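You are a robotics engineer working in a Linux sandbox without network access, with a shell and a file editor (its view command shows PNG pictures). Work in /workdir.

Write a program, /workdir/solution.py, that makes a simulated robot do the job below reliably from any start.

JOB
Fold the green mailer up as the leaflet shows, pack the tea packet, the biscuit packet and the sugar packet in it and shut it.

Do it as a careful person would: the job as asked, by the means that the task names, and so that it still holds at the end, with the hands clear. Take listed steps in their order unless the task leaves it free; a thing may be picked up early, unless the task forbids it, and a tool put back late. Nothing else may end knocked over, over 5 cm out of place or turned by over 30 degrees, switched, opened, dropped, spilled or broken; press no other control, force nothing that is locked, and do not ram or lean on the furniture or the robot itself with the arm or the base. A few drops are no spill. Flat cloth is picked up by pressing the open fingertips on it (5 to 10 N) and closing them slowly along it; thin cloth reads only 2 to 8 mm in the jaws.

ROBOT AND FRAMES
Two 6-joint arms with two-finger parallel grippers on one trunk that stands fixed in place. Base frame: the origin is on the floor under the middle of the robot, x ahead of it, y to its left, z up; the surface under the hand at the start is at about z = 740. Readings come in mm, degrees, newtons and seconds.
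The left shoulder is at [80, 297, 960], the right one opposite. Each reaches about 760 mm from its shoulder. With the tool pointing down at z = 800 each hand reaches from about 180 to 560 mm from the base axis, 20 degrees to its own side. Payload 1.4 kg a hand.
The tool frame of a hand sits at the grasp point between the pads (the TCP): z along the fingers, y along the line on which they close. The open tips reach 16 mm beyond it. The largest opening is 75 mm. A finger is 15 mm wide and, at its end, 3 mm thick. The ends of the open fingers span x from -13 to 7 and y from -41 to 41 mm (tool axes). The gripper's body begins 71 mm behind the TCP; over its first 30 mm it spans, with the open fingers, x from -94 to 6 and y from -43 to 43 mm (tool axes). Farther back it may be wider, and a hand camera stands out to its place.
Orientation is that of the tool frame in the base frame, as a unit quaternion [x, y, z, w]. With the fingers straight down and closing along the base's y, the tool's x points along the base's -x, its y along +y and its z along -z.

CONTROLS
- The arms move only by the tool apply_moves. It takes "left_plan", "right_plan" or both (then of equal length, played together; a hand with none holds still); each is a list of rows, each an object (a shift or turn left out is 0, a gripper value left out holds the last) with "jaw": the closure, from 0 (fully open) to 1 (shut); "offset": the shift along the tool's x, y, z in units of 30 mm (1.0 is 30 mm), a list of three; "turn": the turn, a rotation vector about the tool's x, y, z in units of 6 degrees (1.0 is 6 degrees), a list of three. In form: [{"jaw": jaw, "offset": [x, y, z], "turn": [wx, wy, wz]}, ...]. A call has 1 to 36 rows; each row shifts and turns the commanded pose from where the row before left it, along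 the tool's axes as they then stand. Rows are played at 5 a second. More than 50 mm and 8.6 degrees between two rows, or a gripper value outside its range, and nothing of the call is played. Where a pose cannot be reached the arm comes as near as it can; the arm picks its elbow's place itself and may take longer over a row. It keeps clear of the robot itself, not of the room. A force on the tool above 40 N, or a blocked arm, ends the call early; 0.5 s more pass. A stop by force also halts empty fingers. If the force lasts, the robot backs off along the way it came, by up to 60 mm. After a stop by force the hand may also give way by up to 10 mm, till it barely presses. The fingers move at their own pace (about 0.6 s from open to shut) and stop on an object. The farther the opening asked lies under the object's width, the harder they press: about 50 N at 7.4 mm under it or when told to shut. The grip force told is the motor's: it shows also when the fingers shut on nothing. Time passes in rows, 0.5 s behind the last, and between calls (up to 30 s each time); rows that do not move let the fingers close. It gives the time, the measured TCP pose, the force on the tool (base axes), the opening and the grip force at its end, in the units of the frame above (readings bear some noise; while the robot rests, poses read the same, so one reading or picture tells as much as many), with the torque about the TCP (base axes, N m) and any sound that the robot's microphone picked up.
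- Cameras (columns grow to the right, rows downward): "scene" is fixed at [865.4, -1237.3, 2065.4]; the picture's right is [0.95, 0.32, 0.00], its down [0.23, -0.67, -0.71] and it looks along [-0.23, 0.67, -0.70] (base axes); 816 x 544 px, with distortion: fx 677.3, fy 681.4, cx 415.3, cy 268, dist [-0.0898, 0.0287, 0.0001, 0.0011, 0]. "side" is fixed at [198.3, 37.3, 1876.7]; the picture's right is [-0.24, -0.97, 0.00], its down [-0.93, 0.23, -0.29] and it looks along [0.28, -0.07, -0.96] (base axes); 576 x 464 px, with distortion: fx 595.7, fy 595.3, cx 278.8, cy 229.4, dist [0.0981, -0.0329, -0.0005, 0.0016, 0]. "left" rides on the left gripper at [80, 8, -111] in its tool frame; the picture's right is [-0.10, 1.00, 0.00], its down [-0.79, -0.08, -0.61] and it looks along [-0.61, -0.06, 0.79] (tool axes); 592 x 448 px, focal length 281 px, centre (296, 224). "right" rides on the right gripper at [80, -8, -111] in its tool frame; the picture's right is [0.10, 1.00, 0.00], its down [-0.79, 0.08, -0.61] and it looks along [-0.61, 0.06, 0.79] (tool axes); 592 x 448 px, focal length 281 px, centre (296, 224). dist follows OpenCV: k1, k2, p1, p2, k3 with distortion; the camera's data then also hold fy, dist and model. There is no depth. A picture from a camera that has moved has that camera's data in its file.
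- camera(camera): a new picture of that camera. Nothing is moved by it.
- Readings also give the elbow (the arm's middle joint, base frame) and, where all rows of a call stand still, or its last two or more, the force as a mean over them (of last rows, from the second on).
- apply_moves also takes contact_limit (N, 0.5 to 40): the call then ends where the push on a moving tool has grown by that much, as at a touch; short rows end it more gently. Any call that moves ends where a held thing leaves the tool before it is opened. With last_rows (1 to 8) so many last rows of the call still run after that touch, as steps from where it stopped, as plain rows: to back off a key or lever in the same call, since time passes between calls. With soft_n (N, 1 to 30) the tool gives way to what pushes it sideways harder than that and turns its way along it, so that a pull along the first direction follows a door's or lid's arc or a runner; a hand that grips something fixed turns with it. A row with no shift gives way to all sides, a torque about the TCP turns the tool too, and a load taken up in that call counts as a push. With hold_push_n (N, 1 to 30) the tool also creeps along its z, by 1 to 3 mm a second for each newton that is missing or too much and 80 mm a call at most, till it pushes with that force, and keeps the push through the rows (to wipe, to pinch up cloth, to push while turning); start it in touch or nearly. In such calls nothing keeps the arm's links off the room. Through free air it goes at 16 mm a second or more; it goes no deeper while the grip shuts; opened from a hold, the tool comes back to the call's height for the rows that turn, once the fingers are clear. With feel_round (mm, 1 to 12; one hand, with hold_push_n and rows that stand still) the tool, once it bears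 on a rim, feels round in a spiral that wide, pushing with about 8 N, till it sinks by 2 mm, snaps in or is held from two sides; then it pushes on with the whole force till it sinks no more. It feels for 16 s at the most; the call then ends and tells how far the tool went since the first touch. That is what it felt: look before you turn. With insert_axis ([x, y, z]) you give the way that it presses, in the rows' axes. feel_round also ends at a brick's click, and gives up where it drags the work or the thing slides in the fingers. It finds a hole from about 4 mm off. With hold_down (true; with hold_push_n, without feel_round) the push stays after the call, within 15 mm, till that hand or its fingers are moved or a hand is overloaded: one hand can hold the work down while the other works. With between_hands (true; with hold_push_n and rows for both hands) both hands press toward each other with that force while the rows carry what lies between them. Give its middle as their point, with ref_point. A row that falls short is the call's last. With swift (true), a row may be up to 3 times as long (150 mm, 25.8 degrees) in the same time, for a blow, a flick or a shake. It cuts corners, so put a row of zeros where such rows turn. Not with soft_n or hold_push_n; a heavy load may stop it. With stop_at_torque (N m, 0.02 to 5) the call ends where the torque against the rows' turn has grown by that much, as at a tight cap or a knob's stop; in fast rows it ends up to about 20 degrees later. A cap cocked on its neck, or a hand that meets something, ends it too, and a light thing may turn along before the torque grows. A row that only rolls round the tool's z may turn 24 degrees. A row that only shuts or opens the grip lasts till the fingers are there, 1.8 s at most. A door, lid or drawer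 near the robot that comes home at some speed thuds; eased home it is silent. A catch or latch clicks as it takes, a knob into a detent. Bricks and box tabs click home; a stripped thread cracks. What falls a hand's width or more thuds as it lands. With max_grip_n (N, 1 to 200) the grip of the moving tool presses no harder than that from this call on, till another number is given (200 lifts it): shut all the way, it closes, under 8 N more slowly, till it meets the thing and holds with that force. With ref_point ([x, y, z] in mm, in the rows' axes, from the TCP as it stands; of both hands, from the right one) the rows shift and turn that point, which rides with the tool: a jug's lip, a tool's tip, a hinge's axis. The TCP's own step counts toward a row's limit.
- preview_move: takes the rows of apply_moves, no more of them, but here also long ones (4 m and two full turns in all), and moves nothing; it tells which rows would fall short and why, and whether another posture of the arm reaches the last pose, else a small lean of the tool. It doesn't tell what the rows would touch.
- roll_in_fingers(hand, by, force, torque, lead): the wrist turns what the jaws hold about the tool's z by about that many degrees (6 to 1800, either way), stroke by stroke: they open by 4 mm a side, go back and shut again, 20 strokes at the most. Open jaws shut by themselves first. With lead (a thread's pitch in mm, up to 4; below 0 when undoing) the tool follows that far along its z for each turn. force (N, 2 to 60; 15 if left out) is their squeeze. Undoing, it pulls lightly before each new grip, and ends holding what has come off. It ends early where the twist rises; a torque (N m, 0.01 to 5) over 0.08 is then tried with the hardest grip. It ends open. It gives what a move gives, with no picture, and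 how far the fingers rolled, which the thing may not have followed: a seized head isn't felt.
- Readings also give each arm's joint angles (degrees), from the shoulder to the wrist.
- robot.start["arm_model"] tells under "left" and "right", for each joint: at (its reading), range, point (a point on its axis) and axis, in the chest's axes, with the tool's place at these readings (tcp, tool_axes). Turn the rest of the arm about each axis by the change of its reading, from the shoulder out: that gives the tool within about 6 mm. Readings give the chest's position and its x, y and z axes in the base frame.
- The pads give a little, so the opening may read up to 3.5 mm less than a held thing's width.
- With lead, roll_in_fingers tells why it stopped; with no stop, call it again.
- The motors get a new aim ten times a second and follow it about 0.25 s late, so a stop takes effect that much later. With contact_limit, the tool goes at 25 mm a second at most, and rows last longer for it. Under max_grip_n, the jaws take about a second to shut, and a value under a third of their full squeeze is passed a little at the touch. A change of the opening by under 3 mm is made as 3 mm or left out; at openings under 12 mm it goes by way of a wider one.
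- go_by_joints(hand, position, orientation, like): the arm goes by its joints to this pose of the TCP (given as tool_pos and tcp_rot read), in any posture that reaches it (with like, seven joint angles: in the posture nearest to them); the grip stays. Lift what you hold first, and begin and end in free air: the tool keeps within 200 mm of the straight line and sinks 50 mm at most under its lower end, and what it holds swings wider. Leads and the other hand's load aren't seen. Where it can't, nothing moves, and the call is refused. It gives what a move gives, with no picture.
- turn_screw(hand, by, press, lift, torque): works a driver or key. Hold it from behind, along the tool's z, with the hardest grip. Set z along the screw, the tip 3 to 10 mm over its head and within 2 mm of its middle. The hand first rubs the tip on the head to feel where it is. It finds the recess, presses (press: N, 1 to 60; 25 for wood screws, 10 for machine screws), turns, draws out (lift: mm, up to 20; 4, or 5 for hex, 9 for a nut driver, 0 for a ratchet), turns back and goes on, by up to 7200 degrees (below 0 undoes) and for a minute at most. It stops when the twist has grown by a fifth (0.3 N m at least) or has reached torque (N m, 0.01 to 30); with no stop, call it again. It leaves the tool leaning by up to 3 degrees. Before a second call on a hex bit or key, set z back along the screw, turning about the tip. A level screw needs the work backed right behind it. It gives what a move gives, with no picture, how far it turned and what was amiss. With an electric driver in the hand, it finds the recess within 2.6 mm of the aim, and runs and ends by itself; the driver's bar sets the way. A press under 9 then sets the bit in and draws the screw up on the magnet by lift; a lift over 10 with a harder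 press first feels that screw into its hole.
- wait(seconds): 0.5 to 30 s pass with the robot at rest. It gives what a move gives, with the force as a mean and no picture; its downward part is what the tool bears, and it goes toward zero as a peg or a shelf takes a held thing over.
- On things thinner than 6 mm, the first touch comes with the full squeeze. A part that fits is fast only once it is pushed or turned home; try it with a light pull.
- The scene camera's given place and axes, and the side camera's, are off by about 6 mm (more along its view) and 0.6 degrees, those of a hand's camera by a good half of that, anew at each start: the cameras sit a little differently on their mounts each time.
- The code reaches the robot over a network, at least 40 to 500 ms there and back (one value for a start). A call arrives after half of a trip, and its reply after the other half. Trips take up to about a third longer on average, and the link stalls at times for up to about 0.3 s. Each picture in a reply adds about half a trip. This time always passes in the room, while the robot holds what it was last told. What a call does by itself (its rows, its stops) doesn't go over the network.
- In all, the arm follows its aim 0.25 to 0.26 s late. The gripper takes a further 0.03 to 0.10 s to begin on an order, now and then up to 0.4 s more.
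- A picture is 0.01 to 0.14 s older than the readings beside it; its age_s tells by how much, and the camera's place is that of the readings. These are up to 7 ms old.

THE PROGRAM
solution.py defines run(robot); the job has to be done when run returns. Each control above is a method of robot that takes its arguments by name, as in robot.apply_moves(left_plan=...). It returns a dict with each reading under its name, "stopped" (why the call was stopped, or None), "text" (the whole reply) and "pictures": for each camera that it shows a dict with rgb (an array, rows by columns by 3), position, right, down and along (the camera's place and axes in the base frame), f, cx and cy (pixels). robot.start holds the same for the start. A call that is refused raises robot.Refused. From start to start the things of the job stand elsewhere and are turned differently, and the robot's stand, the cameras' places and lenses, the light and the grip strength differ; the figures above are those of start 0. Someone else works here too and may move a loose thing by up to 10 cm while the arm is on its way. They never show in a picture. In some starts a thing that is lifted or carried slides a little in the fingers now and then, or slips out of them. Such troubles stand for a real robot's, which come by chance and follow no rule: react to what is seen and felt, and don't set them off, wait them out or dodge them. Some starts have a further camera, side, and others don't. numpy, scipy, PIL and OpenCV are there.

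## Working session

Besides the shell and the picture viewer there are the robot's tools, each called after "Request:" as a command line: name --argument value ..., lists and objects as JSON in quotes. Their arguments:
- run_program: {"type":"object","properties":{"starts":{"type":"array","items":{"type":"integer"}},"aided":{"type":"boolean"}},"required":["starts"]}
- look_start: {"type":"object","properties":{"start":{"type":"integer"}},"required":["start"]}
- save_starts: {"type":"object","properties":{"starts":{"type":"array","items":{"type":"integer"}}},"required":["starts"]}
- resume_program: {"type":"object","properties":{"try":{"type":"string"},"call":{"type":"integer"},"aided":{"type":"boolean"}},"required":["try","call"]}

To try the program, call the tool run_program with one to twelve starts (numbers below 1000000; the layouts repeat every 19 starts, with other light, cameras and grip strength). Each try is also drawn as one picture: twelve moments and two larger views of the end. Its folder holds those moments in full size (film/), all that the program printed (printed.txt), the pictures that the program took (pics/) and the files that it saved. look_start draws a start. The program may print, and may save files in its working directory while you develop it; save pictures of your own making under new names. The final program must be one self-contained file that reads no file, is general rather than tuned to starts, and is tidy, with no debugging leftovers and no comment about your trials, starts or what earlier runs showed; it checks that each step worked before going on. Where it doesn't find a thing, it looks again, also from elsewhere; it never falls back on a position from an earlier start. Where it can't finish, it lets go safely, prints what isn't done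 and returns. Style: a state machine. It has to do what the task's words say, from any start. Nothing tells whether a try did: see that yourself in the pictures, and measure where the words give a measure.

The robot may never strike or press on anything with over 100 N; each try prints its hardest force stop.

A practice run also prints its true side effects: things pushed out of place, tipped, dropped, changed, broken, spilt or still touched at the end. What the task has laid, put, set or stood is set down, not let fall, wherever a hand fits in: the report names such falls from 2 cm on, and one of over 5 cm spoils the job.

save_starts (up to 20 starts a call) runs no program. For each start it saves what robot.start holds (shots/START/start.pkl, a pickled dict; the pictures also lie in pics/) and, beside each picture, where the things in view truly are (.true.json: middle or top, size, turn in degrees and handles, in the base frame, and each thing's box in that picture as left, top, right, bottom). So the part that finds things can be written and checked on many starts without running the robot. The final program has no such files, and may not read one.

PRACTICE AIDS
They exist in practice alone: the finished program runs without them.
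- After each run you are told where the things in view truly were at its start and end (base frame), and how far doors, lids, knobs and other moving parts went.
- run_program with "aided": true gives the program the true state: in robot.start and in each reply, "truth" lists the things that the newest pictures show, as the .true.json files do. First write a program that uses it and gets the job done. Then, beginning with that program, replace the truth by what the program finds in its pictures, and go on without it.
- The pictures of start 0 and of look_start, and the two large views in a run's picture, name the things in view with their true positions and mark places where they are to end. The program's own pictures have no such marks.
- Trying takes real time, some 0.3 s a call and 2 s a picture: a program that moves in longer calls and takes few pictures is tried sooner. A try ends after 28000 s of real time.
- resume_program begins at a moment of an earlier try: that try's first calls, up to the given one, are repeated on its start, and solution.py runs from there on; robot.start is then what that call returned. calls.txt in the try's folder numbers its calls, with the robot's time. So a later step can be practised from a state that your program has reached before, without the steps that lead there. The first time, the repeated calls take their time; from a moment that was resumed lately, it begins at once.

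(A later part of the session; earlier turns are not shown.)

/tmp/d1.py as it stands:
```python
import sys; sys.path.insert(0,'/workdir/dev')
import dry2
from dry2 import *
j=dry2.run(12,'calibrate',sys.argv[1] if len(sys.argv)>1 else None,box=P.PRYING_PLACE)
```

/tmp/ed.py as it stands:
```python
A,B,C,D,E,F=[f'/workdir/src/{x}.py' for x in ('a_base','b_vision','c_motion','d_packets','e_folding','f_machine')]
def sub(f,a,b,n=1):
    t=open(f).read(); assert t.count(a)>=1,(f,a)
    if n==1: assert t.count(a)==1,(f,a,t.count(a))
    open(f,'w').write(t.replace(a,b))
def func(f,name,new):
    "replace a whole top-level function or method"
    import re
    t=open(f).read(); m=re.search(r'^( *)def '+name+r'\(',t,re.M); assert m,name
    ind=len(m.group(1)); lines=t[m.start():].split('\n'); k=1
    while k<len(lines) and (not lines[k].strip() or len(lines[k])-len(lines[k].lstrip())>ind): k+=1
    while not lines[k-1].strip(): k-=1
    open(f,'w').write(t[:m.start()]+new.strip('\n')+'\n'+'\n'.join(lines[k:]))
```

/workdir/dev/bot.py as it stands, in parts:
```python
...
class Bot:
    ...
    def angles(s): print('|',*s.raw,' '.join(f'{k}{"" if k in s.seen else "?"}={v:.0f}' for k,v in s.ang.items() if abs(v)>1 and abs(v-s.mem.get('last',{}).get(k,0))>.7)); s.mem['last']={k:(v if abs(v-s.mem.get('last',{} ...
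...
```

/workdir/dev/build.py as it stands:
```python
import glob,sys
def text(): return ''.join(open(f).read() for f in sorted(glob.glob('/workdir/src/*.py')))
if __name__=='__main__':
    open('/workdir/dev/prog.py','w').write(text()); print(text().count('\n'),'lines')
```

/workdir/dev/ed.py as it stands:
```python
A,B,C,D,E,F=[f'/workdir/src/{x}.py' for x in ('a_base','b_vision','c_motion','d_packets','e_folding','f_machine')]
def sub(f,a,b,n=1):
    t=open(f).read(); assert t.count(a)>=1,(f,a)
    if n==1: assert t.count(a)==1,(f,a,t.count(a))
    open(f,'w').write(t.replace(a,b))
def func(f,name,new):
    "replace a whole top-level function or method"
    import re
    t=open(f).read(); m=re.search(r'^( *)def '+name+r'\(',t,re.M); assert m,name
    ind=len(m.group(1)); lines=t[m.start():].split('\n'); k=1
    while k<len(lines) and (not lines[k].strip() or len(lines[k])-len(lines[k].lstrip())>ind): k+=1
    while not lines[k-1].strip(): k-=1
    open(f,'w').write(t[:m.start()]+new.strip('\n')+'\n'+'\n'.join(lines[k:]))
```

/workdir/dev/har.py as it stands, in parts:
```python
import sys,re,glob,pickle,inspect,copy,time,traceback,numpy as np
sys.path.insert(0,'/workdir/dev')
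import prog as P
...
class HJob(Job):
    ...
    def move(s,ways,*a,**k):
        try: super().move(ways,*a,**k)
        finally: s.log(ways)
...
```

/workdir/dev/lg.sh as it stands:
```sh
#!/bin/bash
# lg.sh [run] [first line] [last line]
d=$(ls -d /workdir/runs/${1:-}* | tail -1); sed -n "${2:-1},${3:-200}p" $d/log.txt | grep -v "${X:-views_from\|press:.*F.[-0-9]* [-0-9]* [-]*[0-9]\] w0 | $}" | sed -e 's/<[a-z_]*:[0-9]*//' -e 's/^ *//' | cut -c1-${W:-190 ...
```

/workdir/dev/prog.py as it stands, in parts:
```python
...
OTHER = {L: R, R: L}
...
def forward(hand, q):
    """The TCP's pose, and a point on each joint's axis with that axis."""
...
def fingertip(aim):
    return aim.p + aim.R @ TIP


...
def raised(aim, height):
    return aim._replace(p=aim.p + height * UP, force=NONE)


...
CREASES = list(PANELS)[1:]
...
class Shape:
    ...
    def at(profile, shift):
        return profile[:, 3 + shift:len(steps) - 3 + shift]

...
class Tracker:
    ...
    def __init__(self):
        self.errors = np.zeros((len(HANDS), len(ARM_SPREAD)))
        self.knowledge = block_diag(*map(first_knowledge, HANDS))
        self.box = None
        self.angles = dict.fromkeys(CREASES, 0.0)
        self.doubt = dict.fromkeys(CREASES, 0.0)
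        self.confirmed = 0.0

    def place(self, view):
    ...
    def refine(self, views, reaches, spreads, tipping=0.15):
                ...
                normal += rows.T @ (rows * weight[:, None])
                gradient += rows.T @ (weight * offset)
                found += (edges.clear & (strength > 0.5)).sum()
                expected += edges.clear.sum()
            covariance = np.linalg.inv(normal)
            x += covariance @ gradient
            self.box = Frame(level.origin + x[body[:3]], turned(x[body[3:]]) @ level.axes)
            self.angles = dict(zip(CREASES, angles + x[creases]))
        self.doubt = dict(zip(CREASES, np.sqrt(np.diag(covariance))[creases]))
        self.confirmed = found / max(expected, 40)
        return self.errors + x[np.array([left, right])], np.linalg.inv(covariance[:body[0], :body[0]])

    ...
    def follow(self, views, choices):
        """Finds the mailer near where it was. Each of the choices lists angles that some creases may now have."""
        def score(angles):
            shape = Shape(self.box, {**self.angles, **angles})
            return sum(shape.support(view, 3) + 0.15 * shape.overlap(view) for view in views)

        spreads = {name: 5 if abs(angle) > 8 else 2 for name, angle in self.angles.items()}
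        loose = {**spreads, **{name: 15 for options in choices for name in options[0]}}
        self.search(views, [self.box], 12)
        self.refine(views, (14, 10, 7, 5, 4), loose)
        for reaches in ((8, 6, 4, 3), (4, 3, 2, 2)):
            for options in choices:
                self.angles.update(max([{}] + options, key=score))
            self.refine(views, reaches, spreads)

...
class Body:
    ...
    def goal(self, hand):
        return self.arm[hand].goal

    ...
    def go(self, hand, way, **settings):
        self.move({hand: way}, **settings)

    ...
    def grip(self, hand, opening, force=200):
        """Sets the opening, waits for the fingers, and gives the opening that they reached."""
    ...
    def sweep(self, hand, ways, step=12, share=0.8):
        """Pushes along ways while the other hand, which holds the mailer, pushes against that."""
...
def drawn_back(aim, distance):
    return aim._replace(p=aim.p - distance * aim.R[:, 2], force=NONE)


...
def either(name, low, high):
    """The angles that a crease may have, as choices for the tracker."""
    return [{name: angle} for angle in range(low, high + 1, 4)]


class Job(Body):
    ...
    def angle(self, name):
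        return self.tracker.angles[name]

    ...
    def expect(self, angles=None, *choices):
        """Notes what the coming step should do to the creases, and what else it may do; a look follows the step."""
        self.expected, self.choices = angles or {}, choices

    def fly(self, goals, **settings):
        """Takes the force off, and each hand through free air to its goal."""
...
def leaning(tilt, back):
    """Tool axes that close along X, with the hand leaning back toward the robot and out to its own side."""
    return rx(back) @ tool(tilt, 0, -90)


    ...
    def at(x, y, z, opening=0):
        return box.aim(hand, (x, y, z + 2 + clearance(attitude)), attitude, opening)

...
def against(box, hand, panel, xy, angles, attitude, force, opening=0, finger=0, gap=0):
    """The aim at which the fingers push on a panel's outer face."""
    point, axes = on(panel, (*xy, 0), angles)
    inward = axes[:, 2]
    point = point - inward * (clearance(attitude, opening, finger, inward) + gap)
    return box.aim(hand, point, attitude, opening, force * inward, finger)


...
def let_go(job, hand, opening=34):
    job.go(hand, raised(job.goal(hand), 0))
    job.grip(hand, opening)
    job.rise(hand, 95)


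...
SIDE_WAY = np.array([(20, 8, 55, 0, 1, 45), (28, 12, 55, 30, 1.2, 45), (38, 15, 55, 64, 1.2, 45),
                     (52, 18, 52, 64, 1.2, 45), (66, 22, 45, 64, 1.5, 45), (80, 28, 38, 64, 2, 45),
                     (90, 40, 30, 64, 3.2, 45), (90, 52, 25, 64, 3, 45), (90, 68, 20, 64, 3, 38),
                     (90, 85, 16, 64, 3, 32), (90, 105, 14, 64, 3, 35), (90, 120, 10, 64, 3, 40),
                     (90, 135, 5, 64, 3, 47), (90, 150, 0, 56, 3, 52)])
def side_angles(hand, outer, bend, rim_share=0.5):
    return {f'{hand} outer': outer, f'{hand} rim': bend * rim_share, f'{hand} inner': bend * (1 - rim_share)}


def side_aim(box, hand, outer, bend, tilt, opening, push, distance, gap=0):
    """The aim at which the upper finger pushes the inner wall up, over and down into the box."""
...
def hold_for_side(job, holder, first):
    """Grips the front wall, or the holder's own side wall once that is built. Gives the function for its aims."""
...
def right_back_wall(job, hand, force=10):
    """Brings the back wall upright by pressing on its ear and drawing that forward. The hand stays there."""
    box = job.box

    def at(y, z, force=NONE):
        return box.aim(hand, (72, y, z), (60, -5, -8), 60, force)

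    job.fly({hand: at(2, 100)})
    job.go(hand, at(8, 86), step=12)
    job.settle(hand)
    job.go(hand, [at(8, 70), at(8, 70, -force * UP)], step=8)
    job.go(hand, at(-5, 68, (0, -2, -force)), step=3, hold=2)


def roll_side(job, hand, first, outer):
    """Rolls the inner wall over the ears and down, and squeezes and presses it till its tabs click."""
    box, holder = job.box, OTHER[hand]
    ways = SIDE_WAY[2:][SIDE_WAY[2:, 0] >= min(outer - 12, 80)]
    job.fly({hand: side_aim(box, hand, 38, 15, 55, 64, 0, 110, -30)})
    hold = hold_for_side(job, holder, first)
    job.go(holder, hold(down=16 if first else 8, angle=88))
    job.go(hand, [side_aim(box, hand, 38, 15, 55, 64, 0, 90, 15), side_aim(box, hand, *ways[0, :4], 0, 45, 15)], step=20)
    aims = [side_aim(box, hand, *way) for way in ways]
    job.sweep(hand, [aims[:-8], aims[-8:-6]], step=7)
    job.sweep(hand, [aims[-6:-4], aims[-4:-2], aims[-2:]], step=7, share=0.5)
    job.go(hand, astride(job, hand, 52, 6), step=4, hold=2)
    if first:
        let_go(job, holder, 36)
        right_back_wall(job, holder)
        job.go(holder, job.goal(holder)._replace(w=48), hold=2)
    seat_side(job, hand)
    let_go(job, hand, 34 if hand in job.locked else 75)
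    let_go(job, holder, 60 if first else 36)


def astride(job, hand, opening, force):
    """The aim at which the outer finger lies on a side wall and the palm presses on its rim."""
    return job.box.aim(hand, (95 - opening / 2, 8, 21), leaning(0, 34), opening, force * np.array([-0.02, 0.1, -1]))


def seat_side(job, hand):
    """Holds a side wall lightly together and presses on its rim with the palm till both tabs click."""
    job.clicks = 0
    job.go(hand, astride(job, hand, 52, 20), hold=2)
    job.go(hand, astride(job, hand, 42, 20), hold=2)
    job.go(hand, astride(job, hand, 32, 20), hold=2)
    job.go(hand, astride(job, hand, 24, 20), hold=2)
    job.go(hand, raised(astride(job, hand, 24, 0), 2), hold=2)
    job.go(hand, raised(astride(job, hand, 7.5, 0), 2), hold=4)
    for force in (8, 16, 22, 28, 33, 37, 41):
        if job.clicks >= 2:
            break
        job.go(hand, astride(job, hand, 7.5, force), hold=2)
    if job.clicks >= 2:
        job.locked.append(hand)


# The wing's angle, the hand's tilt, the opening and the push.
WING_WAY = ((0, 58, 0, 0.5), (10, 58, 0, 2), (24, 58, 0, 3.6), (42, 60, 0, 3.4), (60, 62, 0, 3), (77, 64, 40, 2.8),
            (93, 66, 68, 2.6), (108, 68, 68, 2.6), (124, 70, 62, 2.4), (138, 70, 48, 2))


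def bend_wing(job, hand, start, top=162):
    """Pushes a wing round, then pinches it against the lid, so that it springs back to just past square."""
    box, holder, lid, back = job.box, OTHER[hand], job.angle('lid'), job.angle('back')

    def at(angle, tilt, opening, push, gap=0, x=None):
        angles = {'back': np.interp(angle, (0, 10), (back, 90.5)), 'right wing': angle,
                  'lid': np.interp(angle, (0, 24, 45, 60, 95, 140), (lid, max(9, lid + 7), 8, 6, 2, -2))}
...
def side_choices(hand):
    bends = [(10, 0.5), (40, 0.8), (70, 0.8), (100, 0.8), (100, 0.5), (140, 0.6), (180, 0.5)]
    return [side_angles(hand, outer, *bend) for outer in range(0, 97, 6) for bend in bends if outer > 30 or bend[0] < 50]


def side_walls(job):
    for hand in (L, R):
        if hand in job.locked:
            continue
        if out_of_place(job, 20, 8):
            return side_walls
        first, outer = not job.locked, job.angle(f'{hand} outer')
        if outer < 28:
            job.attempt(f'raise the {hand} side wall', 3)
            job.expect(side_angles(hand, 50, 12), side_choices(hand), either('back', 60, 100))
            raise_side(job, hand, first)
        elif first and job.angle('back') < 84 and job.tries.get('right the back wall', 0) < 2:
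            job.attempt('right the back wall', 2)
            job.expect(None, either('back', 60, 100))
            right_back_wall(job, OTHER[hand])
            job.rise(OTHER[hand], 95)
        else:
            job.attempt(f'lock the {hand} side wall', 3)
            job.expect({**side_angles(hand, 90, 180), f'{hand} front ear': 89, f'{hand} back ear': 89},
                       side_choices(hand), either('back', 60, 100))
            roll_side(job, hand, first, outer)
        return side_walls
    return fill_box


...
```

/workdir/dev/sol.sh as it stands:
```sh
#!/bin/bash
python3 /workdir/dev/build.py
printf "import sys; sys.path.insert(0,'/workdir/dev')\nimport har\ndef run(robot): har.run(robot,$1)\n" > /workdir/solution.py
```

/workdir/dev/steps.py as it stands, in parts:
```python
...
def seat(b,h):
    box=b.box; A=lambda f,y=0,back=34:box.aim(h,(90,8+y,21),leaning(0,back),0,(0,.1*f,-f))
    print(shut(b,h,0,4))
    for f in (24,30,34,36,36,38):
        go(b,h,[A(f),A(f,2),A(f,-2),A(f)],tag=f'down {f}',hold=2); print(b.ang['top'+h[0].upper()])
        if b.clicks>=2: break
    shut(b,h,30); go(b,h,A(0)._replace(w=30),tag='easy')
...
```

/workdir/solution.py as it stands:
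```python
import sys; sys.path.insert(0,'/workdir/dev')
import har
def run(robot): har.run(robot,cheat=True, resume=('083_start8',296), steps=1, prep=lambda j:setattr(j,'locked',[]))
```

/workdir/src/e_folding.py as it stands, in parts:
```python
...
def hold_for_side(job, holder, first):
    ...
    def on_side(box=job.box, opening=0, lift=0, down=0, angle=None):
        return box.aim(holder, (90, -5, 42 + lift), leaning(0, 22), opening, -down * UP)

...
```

```bash
cd /workdir; cat > /tmp/e1.py <<'E'
import sys,re; sys.path.insert(0,'/workdir/dev')
from ed import *
sub(E,'''    job.go(hand, at(-5, 68, (0, -2, -force)), step=3, hold=2)
''','''    job.go(hand, at(-5, 68, (0, -2, -force)), step=3, hold=2)
    job.go(hand, job.goal(hand)._replace(w=48), hold=2)
''')
sub(E,'"""Brings the back wall upright by pressing on its ear and drawing that forward. The hand stays there."""','"""Brings the back wall upright by pressing on the ears and drawing them together. The hand stays there."""')
func(E,'roll_side','''def roll_side(job, hand, first):
    """Rolls the inner wall over the ears and down into the box, till the fingers are astride the side wall."""
    box, holder, outer = job.box, OTHER[hand], job.angle(f'{hand} outer')

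    def behind(angle, tilt, opening, push, gap=0):
        return against(box, hand, 'right outer', (143, 6), {'right outer': angle}, leaning(tilt, 34), push, opening, -1, gap)

    job.fly({hand: side_aim(box, hand, 38, 15, 55, 64, 0, 110, -30)})
    hold = hold_for_side(job, holder, first)
    job.go(holder, hold(down=16 if first else 8, angle=88))
    if job.angle(f'{hand} rim') + job.angle(f'{hand} inner') < 70:
        ways = SIDE_WAY[2:][SIDE_WAY[2:, 0] >= min(outer - 12, 80)]
        aims = [side_aim(box, hand, *way) for way in ways]
        job.go(hand, [side_aim(box, hand, 38, 15, 55, 64, 0, 90, 15), side_aim(box, hand, *ways[0, :4], 0, 45, 15)], step=20)
        job.sweep(hand, [aims[:-8], aims[-8:-6]], step=7)
        job.sweep(hand, [aims[-6:-4], aims[-4:-2], aims[-2:]], step=7, share=0.5)
    else:
        start = behind(outer, 55, 75, 0, 6)
        job.go(hand, [drawn_back(start, 50), start], step=15)
        job.sweep(hand, [[behind(max(outer, 70), 50, 75, 1.5), behind(90, 38, 70, 3)],
                         [behind(90, 18, 62, 3), behind(90, 0, 58, 3)]], step=7)
    job.go(hand, raised(astride(job, hand, 52, 0), 5), step=4, hold=2)
''')
func(E,'seat_side','''def seat_side(job, hand):
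    """Bends the rim square under the palm, then holds the wall together and presses on it till its tabs click."""
    job.go(hand, [astride(job, hand, opening, 20) for opening in (52, 52, 47, 42, 37, 32)], hold=2)
    job.go(hand, raised(astride(job, hand, 32, 0), 2))
    job.go(hand, raised(astride(job, hand, 8, 0), 2), hold=4)
    for force in (16, 23, 29, 34, 38):
        if job.clicks < 2:
            job.go(hand, astride(job, hand, 8, force), hold=2)
    job.go(hand, astride(job, hand, 8, 0))


def lock_side(job, hand, first):
    """Rolls a side wall up and seats it. Tells whether its tabs were heard to click."""
    holder, job.clicks = OTHER[hand], 0
    roll_side(job, hand, first)
    if first:
        let_go(job, holder, 36)
    for _ in range(2):
        if first:
            right_back_wall(job, holder)
        seat_side(job, hand)
        if job.clicks >= 2:
            break
        job.go(hand, raised(astride(job, hand, 52, 0), 5), step=4, hold=2)
    let_go(job, hand, 34 if job.clicks else 75)
    let_go(job, holder, 60 if first else 36)
    return job.clicks > 0
''')
sub(F,'''            job.expect({**side_angles(hand, 90, 180), f'{hand} front ear': 89, f'{hand} back ear': 89},
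                       side_choices(hand), either('back', 60, 100))
            roll_side(job, hand, first, outer)
''','''            job.expect(side_angles(hand, 50, 110, 0.4), side_choices(hand), either('back', 60, 100))
            if lock_side(job, hand, first):
                job.locked.append(hand)
                job.tracker.fix({**side_angles(hand, 89.7, 180, 0.45), f'{hand} front ear': 89.5, f'{hand} back ear': 89.5})
                job.expect({'front': 89, 'back': 89})
''')
sub(B,'''        self.doubt = dict.fromkeys(CREASES, 0.0)
        self.confirmed = 0.0
''','''        self.fixed = set()
        self.confirmed = 0.0

    def fix(self, angles):
        """Notes the angles of creases that can no longer move."""
        self.angles.update(angles)
        self.fixed |= set(angles)
''')
sub(B,'''        self.doubt = dict(zip(CREASES, np.sqrt(np.diag(covariance))[creases]))
''','')
sub(B,'''for name, angle in self.angles.items()}
        loose''','''for name, angle in self.angles.items() if name not in self.fixed}
        loose''')
E
python3 /tmp/e1.py; grep -n "doubt" src/*.py; cat >> dev/har.py <<'E'
def old(j):
    if not hasattr(j,'locked'): j.locked=[]
    if not hasattr(j.tracker,'fixed'): j.tracker.fixed=set()
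def failonce(j):
    old(j); seat=P.seat_side; n=[0]
    def fake(job,hand):
        n[0]+=1
        if n[0]>2: return seat(job,hand)
        if n[0]==1:
            job.go(hand, [astride(job, hand, opening, 20) for opening in (52, 52, 47, 42, 37, 32)], hold=2)
            job.go(hand, raised(astride(job, hand, 32, 0), 2))
            job.go(hand, raised(astride(job, hand, 16, 0), 2), hold=4)
    P.seat_side=fake
E
python3 /tmp/d1.py 2>&1 | tail -25
```

```text
   seat_side:1558 < lock_side:1575 < side_walls:1833 | hands=26(0/4 j5 j5) CMDhands=20(3/4 j5 j5) 
   seat_side:1559 < lock_side:1575 < side_walls:1833 | CMDhands=30(0/1 j5 j5) hands=36(0/1 j5 j5) 
   seat_side:1563 < lock_side:1575 < side_walls:1833 | CMDhands=31(0/1 j5 j5) hands=37(0/1 j5 j5) 
   let_go:1409 < lock_side:1579 < side_walls:1833 | CMDhands=31(0/1 j5 j5) hands=37(0/1 j5 j5) 
   let_go:1410 < lock_side:1579 | CMDhands=31(0/1 j5 j5) hands=37(0/1 j5 j5) 
   rise:870 < let_go:1411 < lock_side:1579 | CMDhands=28(1/4 j5 j5) hands=32(2/4 j5 j5) 
   rise:870 < let_go:1411 < lock_side:1580 | hands=31(1/3 j5 j5) | l:lid=5,f-2,1/3 l:tuck=0,j5,1/3 l:left wing=5,f+2,1/3
side_walls [400.  10.] -90
fill_box [400.  10.] -90
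   pack:1190 < fill_box:1851 |  | l:tuck=6,f+2,18/19
   pack:1196 < fill_box:1851 |  | l:lid=7,f+2,1/6
fill_box [400.  10.] -90
   pack:1190 < fill_box:1851 |  | l:tuck=6,f+2,19/20
fill_box [400.  10.] -90
   pack:1190 < fill_box:1851 |  | r:tuck=6,f+2,18/19
fill_box [400.  10.] -90
wings [400.  10.] -90
wings [400.  10.] -90
wings [400.  10.] -90
tuck [400.  10.] -90
   bend_tuck:1634 < tuck:1877 | ik right=3(24/25 [ 26.  28. 151. -85.  56. -87.]) 
tuck [400.  10.] -90
lid [400.  10.] -90
lid [400.  10.] -90
layout 12 rows 2465 calls 356 pics 59 wait 161.0 tries {'measure the arms against the blank': 1, 'lift a corner of the blank': 1, 'break the front crease': 1, 'break the back crease': 1, 'stand the back wall up': 1, 'stand the front wall up': 1, 'slide the mailer into place': 1, 'fold the right ears in': 1, 'fold the left ears in': 1, 'raise the left side wall': 1, 'lock the left side wall': 1, 'raise the right side wall': 1, 'lock the right side wall': 1, 'pack the tea packet': 1, 'pack the biscuit packet': 1, 'pack the sugar packet': 1, 'fold the right wing in': 1, 'fold the left wing in': 1, 'fold the tuck': 1, 'shut the lid': 1} {'tea': (array([403.,  10.]), 0), 'biscuit': (array([403.,  10.]), 0), 'sugar': (array([403.,  10.]), 0)}
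```

```bash
cd /workdir; python3 /tmp/d1.py fill_box 2>&1 | sed -n '/^side_walls/,$p' | cut -c1-200 | head -40; dev/sol.sh "cheat=True, resume=('083_start8',296), stop='fill_box', prep=har.failonce"
```

```text
side_walls [400.  10.] -90
side_walls [400.  10.] -90
   roll_side:1547 < lock_side:1569 < side_walls:1833 | hands=23(4/5 j5 j5) CMDhands=39(4/5 j5 j5) 
   let_go:1409 < lock_side:1571 < side_walls:1833 | CMDhands=26(1/3 j5 j5) hands=23(0/3 j5 j5) 
   let_go:1410 < lock_side:1571 | hands=23(0/1 j5 j5) 
   rise:870 < let_go:1411 < lock_side:1571 | hands=18(2/3 j5 body) 
   fly:998 < right_back_wall:1518 < lock_side:1574 < side_walls:1833 | hands=28(0/4 j5 body) 
side_walls [400.  10.] -90
   fly:998 < take_wall:1401 < hold_for_side:1485 < raise_side:1493 |  | l:tuck=6,f-2,6/7
   rise:870 < let_go:1411 < raise_side:1508 |  | l:lid=5,f-2,1/3 l:tuck=0,j5,1/3 l:left wing=5,f+2,1/3
side_walls [400.  10.] -90
   fly:998 < take_wall:1401 < hold_for_side:1485 < roll_side:1534 |  | l:tuck=6,f-2,6/7
   sweep:879 < roll_side:1541 < lock_side:1569 < side_walls:1833 | CMDhands=25(3/4 j5 j5) hands=32(3/4 j5 j5) 
   roll_side:1547 < lock_side:1569 < side_walls:1833 | CMDhands=12(4/5 j5 j5) hands=17(4/5 j5 j5) 
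   seat_side:1557 < lock_side:1575 < side_walls:1833 | CMDhands=18(0/9 j5 j5) hands=17(0/9 j5 j5) 
   seat_side:1558 < lock_side:1575 < side_walls:1833 | hands=26(0/4 j5 j5) CMDhands=20(3/4 j5 j5) 
   seat_side:1559 < lock_side:1575 < side_walls:1833 | CMDhands=30(0/1 j5 j5) hands=36(0/1 j5 j5) 
   seat_side:1563 < lock_side:1575 < side_walls:1833 | CMDhands=31(0/1 j5 j5) hands=37(0/1 j5 j5) 
   let_go:1409 < lock_side:1579 < side_walls:1833 | CMDhands=31(0/1 j5 j5) hands=37(0/1 j5 j5) 
   let_go:1410 < lock_side:1579 | CMDhands=31(0/1 j5 j5) hands=37(0/1 j5 j5) 
   rise:870 < let_go:1411 < lock_side:1579 | CMDhands=28(1/4 j5 j5) hands=32(2/4 j5 j5) 
   rise:870 < let_go:1411 < lock_side:1580 | hands=31(1/3 j5 j5) | l:lid=5,f-2,1/3 l:tuck=0,j5,1/3 l:left wing=5,f+2,1/3
side_walls [400.  10.] -90
layout 12 rows 1725 calls 243 pics 40 wait 93.0 tries {'measure the arms against the blank': 1, 'lift a corner of the blank': 1, 'break the front crease': 1, 'break the back crease': 1, 'stand the bac
1917 lines
```

```bash
cd /workdir; sed -i 's/return box.aim(holder, (90, -5, 42 + lift), leaning(0, 22), opening, -down \* UP)/return box.aim(holder, (90, -24, 44 + lift), leaning(0, 13), opening, -down * UP)/' src/e_folding.py; python3 /tmp/d1.py fill_box 2>&1 | sed -n '/^side_walls/,$p' | cut -c1-200 | head -40; dev/sol.sh "cheat=True, resume=('083_start8',296), stop='fill_box', prep=har.failonce"
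```

```text
side_walls [400.  10.] -90
side_walls [400.  10.] -90
   roll_side:1547 < lock_side:1569 < side_walls:1833 | hands=23(4/5 j5 j5) CMDhands=39(4/5 j5 j5) 
   let_go:1409 < lock_side:1571 < side_walls:1833 | CMDhands=26(1/3 j5 j5) hands=23(0/3 j5 j5) 
   let_go:1410 < lock_side:1571 | hands=23(0/1 j5 j5) 
   rise:870 < let_go:1411 < lock_side:1571 | hands=18(2/3 j5 body) 
   fly:998 < right_back_wall:1518 < lock_side:1574 < side_walls:1833 | hands=28(0/4 j5 body) 
side_walls [400.  10.] -90
   rise:870 < let_go:1411 < raise_side:1508 |  | l:tuck=-1,j5,1/3
side_walls [400.  10.] -90
   sweep:879 < roll_side:1541 < lock_side:1569 < side_walls:1833 | CMDhands=30(3/4 j5 j5) hands=37(3/4 j5 j5) 
   roll_side:1547 < lock_side:1569 < side_walls:1833 | CMDhands=17(4/5 j5 j5) hands=22(4/5 j5 j5) 
   seat_side:1557 < lock_side:1575 < side_walls:1833 | CMDhands=23(0/9 j5 j5) hands=22(0/9 j5 j5) 
   seat_side:1558 < lock_side:1575 < side_walls:1833 | hands=32(0/4 j5 j5) CMDhands=26(3/4 j5 j5) 
   seat_side:1559 < lock_side:1575 < side_walls:1833 | CMDhands=36(0/1 j5 j5) 
   seat_side:1563 < lock_side:1575 < side_walls:1833 | CMDhands=37(0/1 j5 j5) 
   let_go:1409 < lock_side:1579 < side_walls:1833 | CMDhands=37(0/1 j5 j5) 
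   let_go:1410 < lock_side:1579 | CMDhands=37(0/1 j5 j5) 
   rise:870 < let_go:1411 < lock_side:1579 | CMDhands=37(0/4 j5 j5) hands=39(1/4 j5 j5) 
   rise:870 < let_go:1411 < lock_side:1580 | hands=39(2/3 j5 j5) | l:tuck=-1,j5,1/3
side_walls [400.  10.] -90
layout 12 rows 1717 calls 243 pics 40 wait 93.0 tries {'measure the arms against the blank': 1, 'lift a corner of the blank': 1, 'break the front crease': 1, 'break the back crease': 1, 'stand the bac
1917 lines
```

```bash
cd /workdir; cat > /tmp/e1.py <<'E'
import sys,re; sys.path.insert(0,'/workdir/dev')
from ed import *
func(E,'let_go','''def let_go(job, hand, opening=34):
    """Takes the force off, opens the fingers and draws them back till they are above the walls."""
    job.go(hand, raised(job.goal(hand), 0))
    job.grip(hand, opening)
    goal = job.goal(hand)
    job.go(hand, drawn_back(goal, (fingertip(goal)[2] - TABLE - 95) / goal.R[2, 2]), step=30)
''')
E
python3 /tmp/e1.py; python3 /tmp/d1.py 2>&1 | sed -n '/^square_up/,$p' | cut -c1-200 | head -60; dev/sol.sh "cheat=True, resume=('083_start8',296), stop='fill_box', prep=har.failonce"
```

```text
square_up [415.  50.] -47
square_up [400.  10.] -90
ears [400.  10.] -90
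   fly:998 < bend_ear:1447 < ears:1805 | ik right=4(2/3 [  9.  34. 171. -64.  65.  93.]) 
   fly:998 < views_from:1009 |  | l:floor=0,f-0,3/21
ears [400.  10.] -90
   fly:998 < bend_ear:1447 < ears:1805 | ik left=4(2/3 [  2.  33. 171. -59.  61.  87.]) 
   fly:998 < views_from:1009 |  | r:floor=0,f+0,3/20
ears [400.  10.] -90
side_walls [400.  10.] -90
side_walls [400.  10.] -90
   roll_side:1549 < lock_side:1571 < side_walls:1835 | hands=23(4/5 j5 j5) CMDhands=39(4/5 j5 j5) 
   let_go:1410 < lock_side:1573 < side_walls:1835 | CMDhands=26(1/3 j5 j5) hands=23(0/3 j5 j5) 
   let_go:1411 < lock_side:1573 | hands=23(0/1 j5 j5) 
side_walls [400.  10.] -90
side_walls [400.  10.] -90
   sweep:879 < roll_side:1543 < lock_side:1571 < side_walls:1835 | CMDhands=30(3/4 j5 j5) hands=37(3/4 j5 j5) 
   roll_side:1549 < lock_side:1571 < side_walls:1835 | CMDhands=17(4/5 j5 j5) hands=22(4/5 j5 j5) 
   seat_side:1559 < lock_side:1577 < side_walls:1835 | CMDhands=23(0/9 j5 j5) hands=22(0/9 j5 j5) 
   seat_side:1560 < lock_side:1577 < side_walls:1835 | hands=32(0/4 j5 j5) CMDhands=26(3/4 j5 j5) 
   seat_side:1561 < lock_side:1577 < side_walls:1835 | CMDhands=36(0/1 j5 j5) 
   seat_side:1565 < lock_side:1577 < side_walls:1835 | CMDhands=37(0/1 j5 j5) 
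   let_go:1410 < lock_side:1581 < side_walls:1835 | CMDhands=37(0/1 j5 j5) 
   let_go:1411 < lock_side:1581 | CMDhands=37(0/1 j5 j5) 
side_walls [400.  10.] -90
fill_box [400.  10.] -90
   pack:1190 < fill_box:1853 |  | l:tuck=6,f+2,18/19
   pack:1196 < fill_box:1853 |  | l:lid=7,f+2,1/6
fill_box [400.  10.] -90
   pack:1190 < fill_box:1853 |  | l:tuck=6,f+2,19/20
fill_box [400.  10.] -90
   pack:1190 < fill_box:1853 |  | r:tuck=6,f+2,18/19
fill_box [400.  10.] -90
wings [400.  10.] -90
wings [400.  10.] -90
wings [400.  10.] -90
tuck [400.  10.] -90
   bend_tuck:1636 < tuck:1879 | ik right=3(24/25 [ 26.  28. 151. -85.  56. -87.]) 
tuck [400.  10.] -90
lid [400.  10.] -90
lid [400.  10.] -90
layout 12 rows 2446 calls 356 pics 59 wait 161.0 tries {'measure the arms against the blank': 1, 'lift a corner of the blank': 1, 'break the front crease': 1, 'break the back crease': 1, 'stand the ba
1919 lines
```

Request:
resume_program --try "083_start8" --call 296 --aided true

```text
start 8: the program ran to its end; ended at 888 s after 159 calls; force stops 0; side effects: tp box left side is still touched; tp box left inner is still touched; picture: runs/089_start8/film.png
truly, at the start (base frame, mm): green mailer middle [398.0, 77.0, 741.0], turned -67.0 degrees; tea packet middle [440.0, 499.0, 748.0], turned -164.0 degrees; green mailer inside top [402.0, 78.0, 743.0], turned -67.0 degrees; biscuit packet middle [335.0, 408.0, 748.0], turned 163.0 degrees; sugar packet middle [503.0, -230.0, 748.0], turned -144.0 degrees; green mailer front wall middle [311.0, 39.0, 741.0], turned to -0.0 degrees (shut 90.0, open 0.0); green mailer right front ear middle [358.0, -67.0, 741.0], turned to -0.0 degrees (shut 90.0, open 0.0); green mailer left inner wall middle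 [315.0, 269.0, 741.0], turned to 0.0 degrees (shut 90.0, open 0.0); green mailer left front ear middle [266.0, 146.0, 741.0], turned to -0.0 degrees (shut 90.0, open 0.0); green mailer left wall top middle [331.0, 233.0, 741.0], turned to 0.0 degrees (shut 90.0, open 0.0); green mailer right outer wall middle [450.0, -43.0, 741.0], turned to -0.0 degrees (shut 90.0, open 0.0); green mailer left outer wall middle [347.0, 196.0, 741.0], turned to -0.0 degrees (shut 90.0, open 0.0); green mailer right wall top middle [465.0, -79.0, 741.0], turned to 0.0 degrees (shut 90.0, open 0.0); green mailer left back ear middle [438.0, 221.0, 741.0], turned to 0.0 degrees (shut 90.0, open 0.0); green mailer right inner wall middle [481.0, -115.0, 741.0], turned to 0.0 degrees (shut 90.0, open 0.0); green mailer back wall middle [486.0, 115.0, 741.0], turned to -0.0 degrees (shut 90.0, open 0.0)
truly, at the end (base frame, mm): green mailer middle [299.0, 164.0, 948.0], turned -90.0 degrees; tea packet middle [523.0, 452.0, 748.0], turned -179.0 degrees; green mailer inside top [302.0, 164.0, 945.0], turned -90.0 degrees; biscuit packet middle [368.0, 454.0, 748.0], turned -180.0 degrees; sugar packet middle [519.0, -409.0, 748.0], turned 179.0 degrees; green mailer left wall top middle [362.0, 253.0, 989.0], turned to 69.8 degrees (shut 90.0, open 0.0); green mailer left front ear middle [311.0, 253.0, 999.0], turned to 89.6 degrees (shut 90.0, open 0.0); green mailer left inner wall middle [332.0, 250.0, 970.0], turned to 110.2 degrees (shut 90.0, open 0.0); green mailer left outer wall middle [330.0, 257.0, 969.0], turned to 90.0 degrees (shut 90.0, open 0.0); green mailer left back ear middle [349.0, 254.0, 940.0], turned to 89.6 degrees (shut 90.0, open 0.0); green mailer front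 wall middle [296.0, 163.0, 1019.0], turned to 85.5 degrees (shut 90.0, open 0.0); green mailer left lid wing middle [445.0, 272.0, 963.0], turned to -0.2 degrees (shut 90.0, open 0.0); green mailer back wall middle [362.0, 164.0, 916.0], turned to 86.8 degrees (shut 90.0, open 0.0); green mailer lid middle [444.0, 163.0, 961.0], turned to -0.4 degrees (shut 90.0, open 0.0); green mailer right front ear middle [310.0, 66.0, 996.0], turned to 74.5 degrees (shut 90.0, open 0.0); green mailer right back ear middle [349.0, 61.0, 933.0], turned to 60.6 degrees (shut 90.0, open 0.0)
truly, parts that move: green mailer front wall turns from 90 (shut) to 0 (open) degrees: -0 at the start, -0 to 90.7 on the way, 85.5 at the end; green mailer right front ear turns from 90 (shut) to 0 (open) degrees: -0 at the start, -0 to 84.3 on the way, 74.5 at the end; green mailer left inner wall turns from 90 (shut) to 0 (open) degrees: 0 at the start, 0 to 111.2 on the way, 110.2 at the end; green mailer left front ear turns from 90 (shut) to 0 (open) degrees: -0 at the start, -0 to 94.6 on the way, 89.6 at the end; green mailer left wall top turns from 90 (shut) to 0 (open) degrees: 0 at the start, 0 to 91.4 on the way, 69.8 at the end; green mailer right outer wall turns from 90 (shut) to 0 (open) degrees: -0 at the start, -0 to 2.3 on the way, 1 at the end; green mailer left outer wall turns from 90 (shut) to 0 (open) degrees: -0 at the start, -0 to 90.4 on the way, 90 at the end; green mailer right wall top turns from 90 (shut) to 0 (open) degrees: 0 at the start, -0.8 to 0.9 on the way, -0.4 at the end
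```

```bash
cd /workdir; X='views_from\|take_wall\|grip:.*| $\|let_go.*| $' W=200 dev/lg.sh 089 12 190
```

```text
309 roll_side:1542  l at[93 7 93] e[6 -7 -9] F[3 0 1] w64.0 g0 r at[43 -59 44] e[-2 2 0] F[2 0 17] w2.3 g35 | Linne=13 Lrim=44 LBear=92
310 roll_side:1543  l at[88 4 80] e[0 -7 -1] F[4 -3 5] w64.3 g0 r at[43 -58 44] e[-2 2 1] F[1 0 16] w2.3 g35 | Linne=18 Lrim=65 LBear=95 back=79
311 roll_side:1543  l at[70 1 57] e[-12 -8 -1] F[1 -2 2] w64.3 g0 r at[43 -59 44] e[-2 2 0] F[2 0 17] w2.3 g35 | Linne=45 Lrim=70 LBear=94
312 roll_side:1543  l at[70 0 32] e[-16 -6 -1] F[2 -3 2] w56.3 g0 r at[42 -60 44] e[-3 1 0] F[2 0 16] w2.3 g35 | Linne=74 Lrim=66 LBear=89
313 roll_side:1549  l at[69 4 25] e[0 -4 -1] F[3 -1 2] w50.6 g0 | Linne=80 Lrim=64
318 right_back_wall:1520  r at[70 7 102] e[-2 5 2] F[0 -1 1] w60.3 g0 | 
319 right_back_wall:1521  r at[71 7 84] e[-1 -1 -2] F[0 -3 1] w60.3 g0 | 
321 right_back_wall:1523  r at[69 13 79] e[-3 5 9] F[1 -2 15] w59.8 g0 | RBear=78
322 right_back_wall:1524  r at[66 -2 75] e[-6 3 7] F[1 1 10] w60.1 g0 | back=91
323 right_back_wall:1525  r at[67 -1 74] e[-5 4 6] F[1 1 8] w48.1 g0 | Loute=88 box(413,15,742,-92,0)
324 lock_side:1577  l at[73 7 17] e[-6 -1 -4] F[-5 1 16] w32.1 g0 | Linne=75 Lrim=90
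325 lock_side:1577  l at[81 6 21] e[2 -2 -2] F[0 0 -3] w31.7 g0 | Linne=73 Lrim=89
! 326 stopped in row 4 (left hand): the held thing left the tool; the commanded pose is now the measured one
329 lock_side:1577  r at[72 -9 65] e[0 -4 -3] F[0 1 9] w47.9 g0 | fron=88 RFear=83 Linne=108 Lrim=70 Loute=90 RBear=76 box(416,8,741,-91,0)
330 lock_side:1577  l at[85 7 23] e[-2 -1 0] F[-1 0 -2] w16.0 g0 | 
330 lock_side:1577  l at[85 7 23] e[-2 -1 0] F[-1 0 -2] w16.0 g0 | 
331 lock_side:1580  l at[70 8 25] e[1 0 -1] F[1 -2 1] w52.1 g0 | 
332 right_back_wall:1520  r at[70 2 108] e[-2 0 8] F[-1 -1 -2] w59.8 g0 | fron=86 box(418,7,741,-90,0)
333 right_back_wall:1521  r at[71 8 85] e[-1 0 -1] F[0 -3 1] w59.8 g0 | box(421,6,741,-88,0)
334 right_back_wall:1523  r at[72 8 68] e[0 0 -2] F[2 -1 13] w59.4 g0 | box(423,6,741,-87,0)
335 right_back_wall:1524  r at[72 -7 62] e[0 -2 -6] F[1 3 7] w59.8 g0 | fron=82 RFear=74 RBear=74
336 right_back_wall:1525  r at[71 -13 61] e[-1 -8 -7] F[0 1 7] w47.9 g1 | 
337 lock_side:1580  l at[71 9 26] e[2 1 0] F[-2 2 -1] w52.1 g0 | 
338 let_go:1410  l at[69 6 25] e[0 -2 -1] F[-1 2 -2] w52.1 g0 | box(422,6,743,-86,1)
341 let_go:1413  l at[71 -41 93] e[2 -3 -2] F[-1 2 -1] w75.0 g0 | Lwing=-1
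342 let_go:1410  r at[69 -5 71] e[-3 0 3] F[0 0 -1] w47.9 g0 | box(421,6,741,-86,0)
STATE side_walls call 345 t 700 clock 19:15:46
LOOK 1.0s 348 conf 0.87 box (421.0, 6.0, 741.0, -86.0, 0) err [-5.8 -5.1] -0.3 | fron?=83 back?=91 Loute=90 Lrim=69(+20) Linne=107(-17) LFear=90(-9) LBear=90(-6) RFear=74 RBear?=74 Rwing=-22
349 roll_side:1535  l at[220 17 127] e[0 0 -3] F[-2 -2 0] w64.0 g0 | 
353 wait 0.5 w64.0,2.1 | fron=90 Linne=64 LFear=87 Lrim=49 Loute=50 back=85 box(417,5,742,-87,0)
355 roll_side:1537  r at[46 -61 42] e[1 -1 -1] F[0 -2 17] w2.3 g35 | 
356 roll_side:1546  l at[75 11 102] e[-5 22 26] F[3 -2 8] w74.8 g0 | Lrim=55 Loute=46 LBear=91
357 roll_side:1547  l at[50 15 102] e[-18 21 33] F[1 -1 4] w69.5 g0 r at[43 -63 43] e[-2 -3 -1] F[3 -2 17] w2.3 g36 | Loute=49 LBear=98 lid=-2
358 roll_side:1547  l at[43 29 83] e[-23 23 32] F[4 -3 8] w58.0 g0 r at[43 -63 43] e[-2 -3 -1] F[3 -2 16] w2.3 g35 | Linne=68 LFear=89 Lrim=51
359 roll_side:1549  l at[46 36 78] e[-23 28 52] F[2 -11 25] w51.7 g0 | Linne=78 LFear=92 Lrim=41 Loute=51 LBear=99 box(420,5,741,-88,0)
360 let_go:1410  r at[46 -58 43] e[1 3 -1] F[0 1 -4] w2.3 g36 | Linne=74 LFear=95 Lrim=44 box(425,4,742,-88,0)
361 grip:859  r at[46 -61 43] e[1 -1 0] F[1 0 -2] w36.3 g0 | Linne=71 Lrim=47
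362 wait 0.5 w51.9,36.3 | LFear=93
364 right_back_wall:1520  r at[73 6 99] e[1 4 -1] F[0 0 1] w60.3 g0 | LFear=91
365 right_back_wall:1521  r at[73 7 83] e[1 -1 -3] F[-1 -2 1] w60.3 g0 | 
367 right_back_wall:1523  r at[72 10 74] e[0 2 4] F[2 -4 14] w59.8 g0 | LBear=98 RBear=75
368 right_back_wall:1524  r at[68 8 74] e[-4 13 6] F[2 3 9] w60.3 g0 | RBear=77
369 right_back_wall:1525  r at[69 10 72] e[-3 15 4] F[0 2 9] w48.5 g1 | lid=-3 RBear=76
370 seat_side:1559  l at[75 61 69] e[-4 53 48] F[1 -5 27] w32.8 g4 | Linne=51 LFear=87 Lrim=67 Loute=48 LBear=93
371 seat_side:1560  l at[78 60 76] e[-1 52 53] F[3 -2 12] w32.5 g1 | 
372 seat_side:1561  l at[71 61 77] e[-20 53 54] F[0 -3 18] w8.6 g0 | Linne=70 Lrim=50 LBear=88 back=86
373 seat_side:1564  l at[68 63 74] e[-23 55 53] F[2 -5 26] w8.6 g0 | Linne=71 Lrim=48
374 seat_side:1564  l at[64 65 74] e[-27 57 53] F[1 -6 30] w8.6 g0 | Linne=74 Lrim=46 LBear=90
! 375 stopped in row 6 (left hand): the arm was blocked (hand on something outside); the commanded pose is now the measured one
377 seat_side:1564  l at[72 66 85] e[0 0 0] F[0 0 1] w8.6 g1 | box(425,4,744,-89,2)
side_walls: stopped in row 6 (left hand): the arm was blocked (hand on something outside); the commanded pose is now the measured one
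380 back_off:1896  l at[72 67 85] e[0 0 -1] F[1 0 0] w33.6 g0 r at[69 7 73] e[0 0 1] F[0 1 -1] w73.3 g0 | Linne=70 LFear=84 Loute=45 LBear=78 back=82 lid=-1 box(429,2,741,-87,0)
381 back_off:1897  l at[76 20 121] e[2 -1 -4] F[-2 2 -2] w33.6 g0 r at[122 -2 100] e[1 -2 -1] F[-2 1 -1] w73.3 g0 | Linne=64 Lrim=48 Loute=43 RBear=68 box(423,0,741,-85,0)
STATE side_walls call 381 t 764 clock 19:17:51
LOOK 0.9s 384 conf 0.92 box (423.0, 0.0, 741.0, -85.0, 0) err [-6.  -4.1] 0.5 | fron?=90(-3) back?=82 Loute=43 Lrim=48(+5) Linne=64(-5) LFear=83 LBear=78 RFear=74 RBear?=68 Rwing=-22
385 make_room:1002  l at[343 -96 190] e[-1 -2 0] F[-2 -3 -1] w0.0 g44 | fron=87
390 wait 0.5 w0.0,2.3 | fron=90 LFear=86 LBear=77 box(420,-1,742,-85,0)
392 slide_box:1422  r at[16 -77 48] e[3 2 -1] F[4 -3 0] w2.3 g26 | fron=88 LBear=76 back=80 box(410,11,742,-91,1)
393 let_go:1410  r at[37 -59 49] e[2 2 1] F[0 2 -2] w2.3 g25 | LFear=84
STATE side_walls call 396 t 791 clock 19:18:30
LOOK 0.4s 399 conf 0.91 box (410.0, 12.0, 741.0, -91.0, 0) err [-6.3 -5.9] 0.2 | fron?=88 back?=79 Loute=43 Lrim=48 Linne=64 LFear=84 LBear=75 RFear=74 RBear=68 Rwing=-22
400 right_back_wall:1520  r at[74 3 97] e[2 1 -3] F[1 -2 0] w59.8 g0 | 
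401 right_back_wall:1521  r at[73 10 84] e[1 2 -2] F[0 -3 0] w59.8 g0 | 
403 right_back_wall:1523  r at[69 19 78] e[-3 11 8] F[1 -2 13] w59.6 g0 | back=75 RBear=76
404 right_back_wall:1524  r at[67 -5 73] e[-5 0 5] F[1 -1 11] w59.6 g0 | back=92
405 right_back_wall:1525  r at[70 -7 68] e[-2 -2 0] F[1 1 8] w47.7 g0 | RBear=75
406 rise:870  r at[70 -5 99] e[-2 0 4] F[0 -1 -2] w47.7 g0 | back=84
STATE side_walls call 406 t 809 clock 19:18:56
LOOK 0.3s 409 conf 0.90 box (410.0, 12.0, 741.0, -91.0, 0) err [-5.7 -6. ] 0.3 | fron?=88 back?=84 Loute=42 Lrim=48(-4) Linne=64(+4) LFear=83 LBear=79 RFear=74 RBear=75 Rwing=-22
410 roll_side:1535  l at[221 16 128] e[1 -1 -2] F[-2 -2 0] w64.3 g0 | 
415 wait 0.5 w64.3,2.3 | fron=90 LFear=86 back=82
417 roll_side:1537  r at[43 -58 44] e[-2 3 1] F[2 0 18] w2.3 g35 | 
418 roll_side:1546  l at[115 -9 57] e[0 2 4] F[1 -2 3] w73.3 g0 | Lrim=51 Loute=46 LBear=82
419 roll_side:1547  l at[66 -9 68] e[-2 -3 -1] F[3 -1 -2] w70.3 g0 r at[43 -59 44] e[-2 2 0] F[5 -2 20] w2.3 g35 | Linne=62 LFear=90 Lrim=48 Loute=89 LBear=89 back=80
420 roll_side:1547  l at[65 2 49] e[-1 -4 -2] F[4 -1 -1] w59.2 g1 r at[42 -58 44] e[-3 2 1] F[7 -2 18] w2.3 g36 | Linne=73 Lrim=54
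421 roll_side:1549  l at[71 11 28] e[2 3 2] F[0 -1 2] w51.7 g1 | Linne=80 Lrim=64 box(412,12,741,-91,0)
426 right_back_wall:1520  r at[72 6 98] e[0 4 -2] F[-1 0 1] w60.3 g0 | 
427 right_back_wall:1521  r at[71 9 83] e[-1 1 -3] F[0 -2 1] w60.3 g0 | 
430 right_back_wall:1523  r at[67 15 79] e[-5 7 9] F[2 -2 15] w60.1 g0 | RBear=80
431 right_back_wall:1524  r at[67 1 76] e[-5 6 8] F[1 1 10] w60.3 g0 | Loute=88 back=91
432 right_back_wall:1525  r at[67 2 74] e[-5 7 6] F[1 1 9] w48.3 g0 | 
433 seat_side:1559  l at[73 8 16] e[-6 0 -5] F[-5 1 17] w31.5 g0 | Linne=71 Lrim=91
434 seat_side:1560  l at[81 6 19] e[2 -2 -4] F[0 -1 -3] w31.7 g1 | Linne=77 Lrim=85
435 seat_side:1561  l at[87 6 20] e[-4 -2 -3] F[-5 3 -1] w8.4 g36 | Linne=111 Lrim=69 Loute=90 RBear=85 box(412,8,741,-92,0)
436 seat_side:1564  l at[82 7 17] e[-9 -1 -4] F[-3 0 14] w8.4 g36 | 
437 seat_side:1564  l at[81 6 16] e[-10 -2 -5] F[-5 0 22] w8.4 g36 | 
438 seat_side:1564  l at[79 7 16] e[-12 -1 -5] F[-5 0 26] w8.4 g36 | 
439 seat_side:1564  l at[79 5 11] e[-12 -3 -10] F[-5 -1 28] w8.4 g36 | 
! 440 left hand out of reach, approached as far as the arm can: row 2 (row 2: the arm would meet the robot's body; short by 8.0 mm and 1.0 degrees)
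442 seat_side:1564  l at[85 3 17] e[0 0 0] F[0 -2 9] w8.6 g36 | 
side_walls: a pose was out of reach
445 back_off:1896  l at[85 5 17] e[0 1 -1] F[-1 0 2] w33.6 g0 r at[67 -2 73] e[-1 -1 1] F[0 0 -1] w73.1 g0 | Linne=94 RBear=71 box(417,13,741,-90,0)
446 back_off:1897  l at[89 -33 66] e[3 -4 -3] F[-2 3 -1] w33.6 g0 r at[122 -8 99] e[1 -2 -2] F[-1 0 -1] w73.1 g0 | fron=89 Linne=88 Lrim=67 Route=2 Loute=88 RBear=60 box(389,27,763,-85,7)
STATE side_walls call 446 t 877 clock 19:20:55
LOOK 2.9s 455 conf 0.07 box (299.0, 164.0, 948.0, -90.0, 57) err [ 363.5 -252.6] -29.8 | fron=86(-5) back=87(-29) Loute=90(+6) Lrim=70(+20) Linne=110(-20) LFear=90(-7) LBear=90(-6) RFear=74 RBear=61(+
GIVEUP side_walls GiveUp('the mailer is not in a shape that can be recognised')
END 455 t 888 19:21:22 {'find the flat mailer': 1, 'put the tea packet aside': 1, 'put the biscuit packet aside': 1, 'put the sugar packet aside': 1, 'move the blank into place': 2, 'measure the arms 
```

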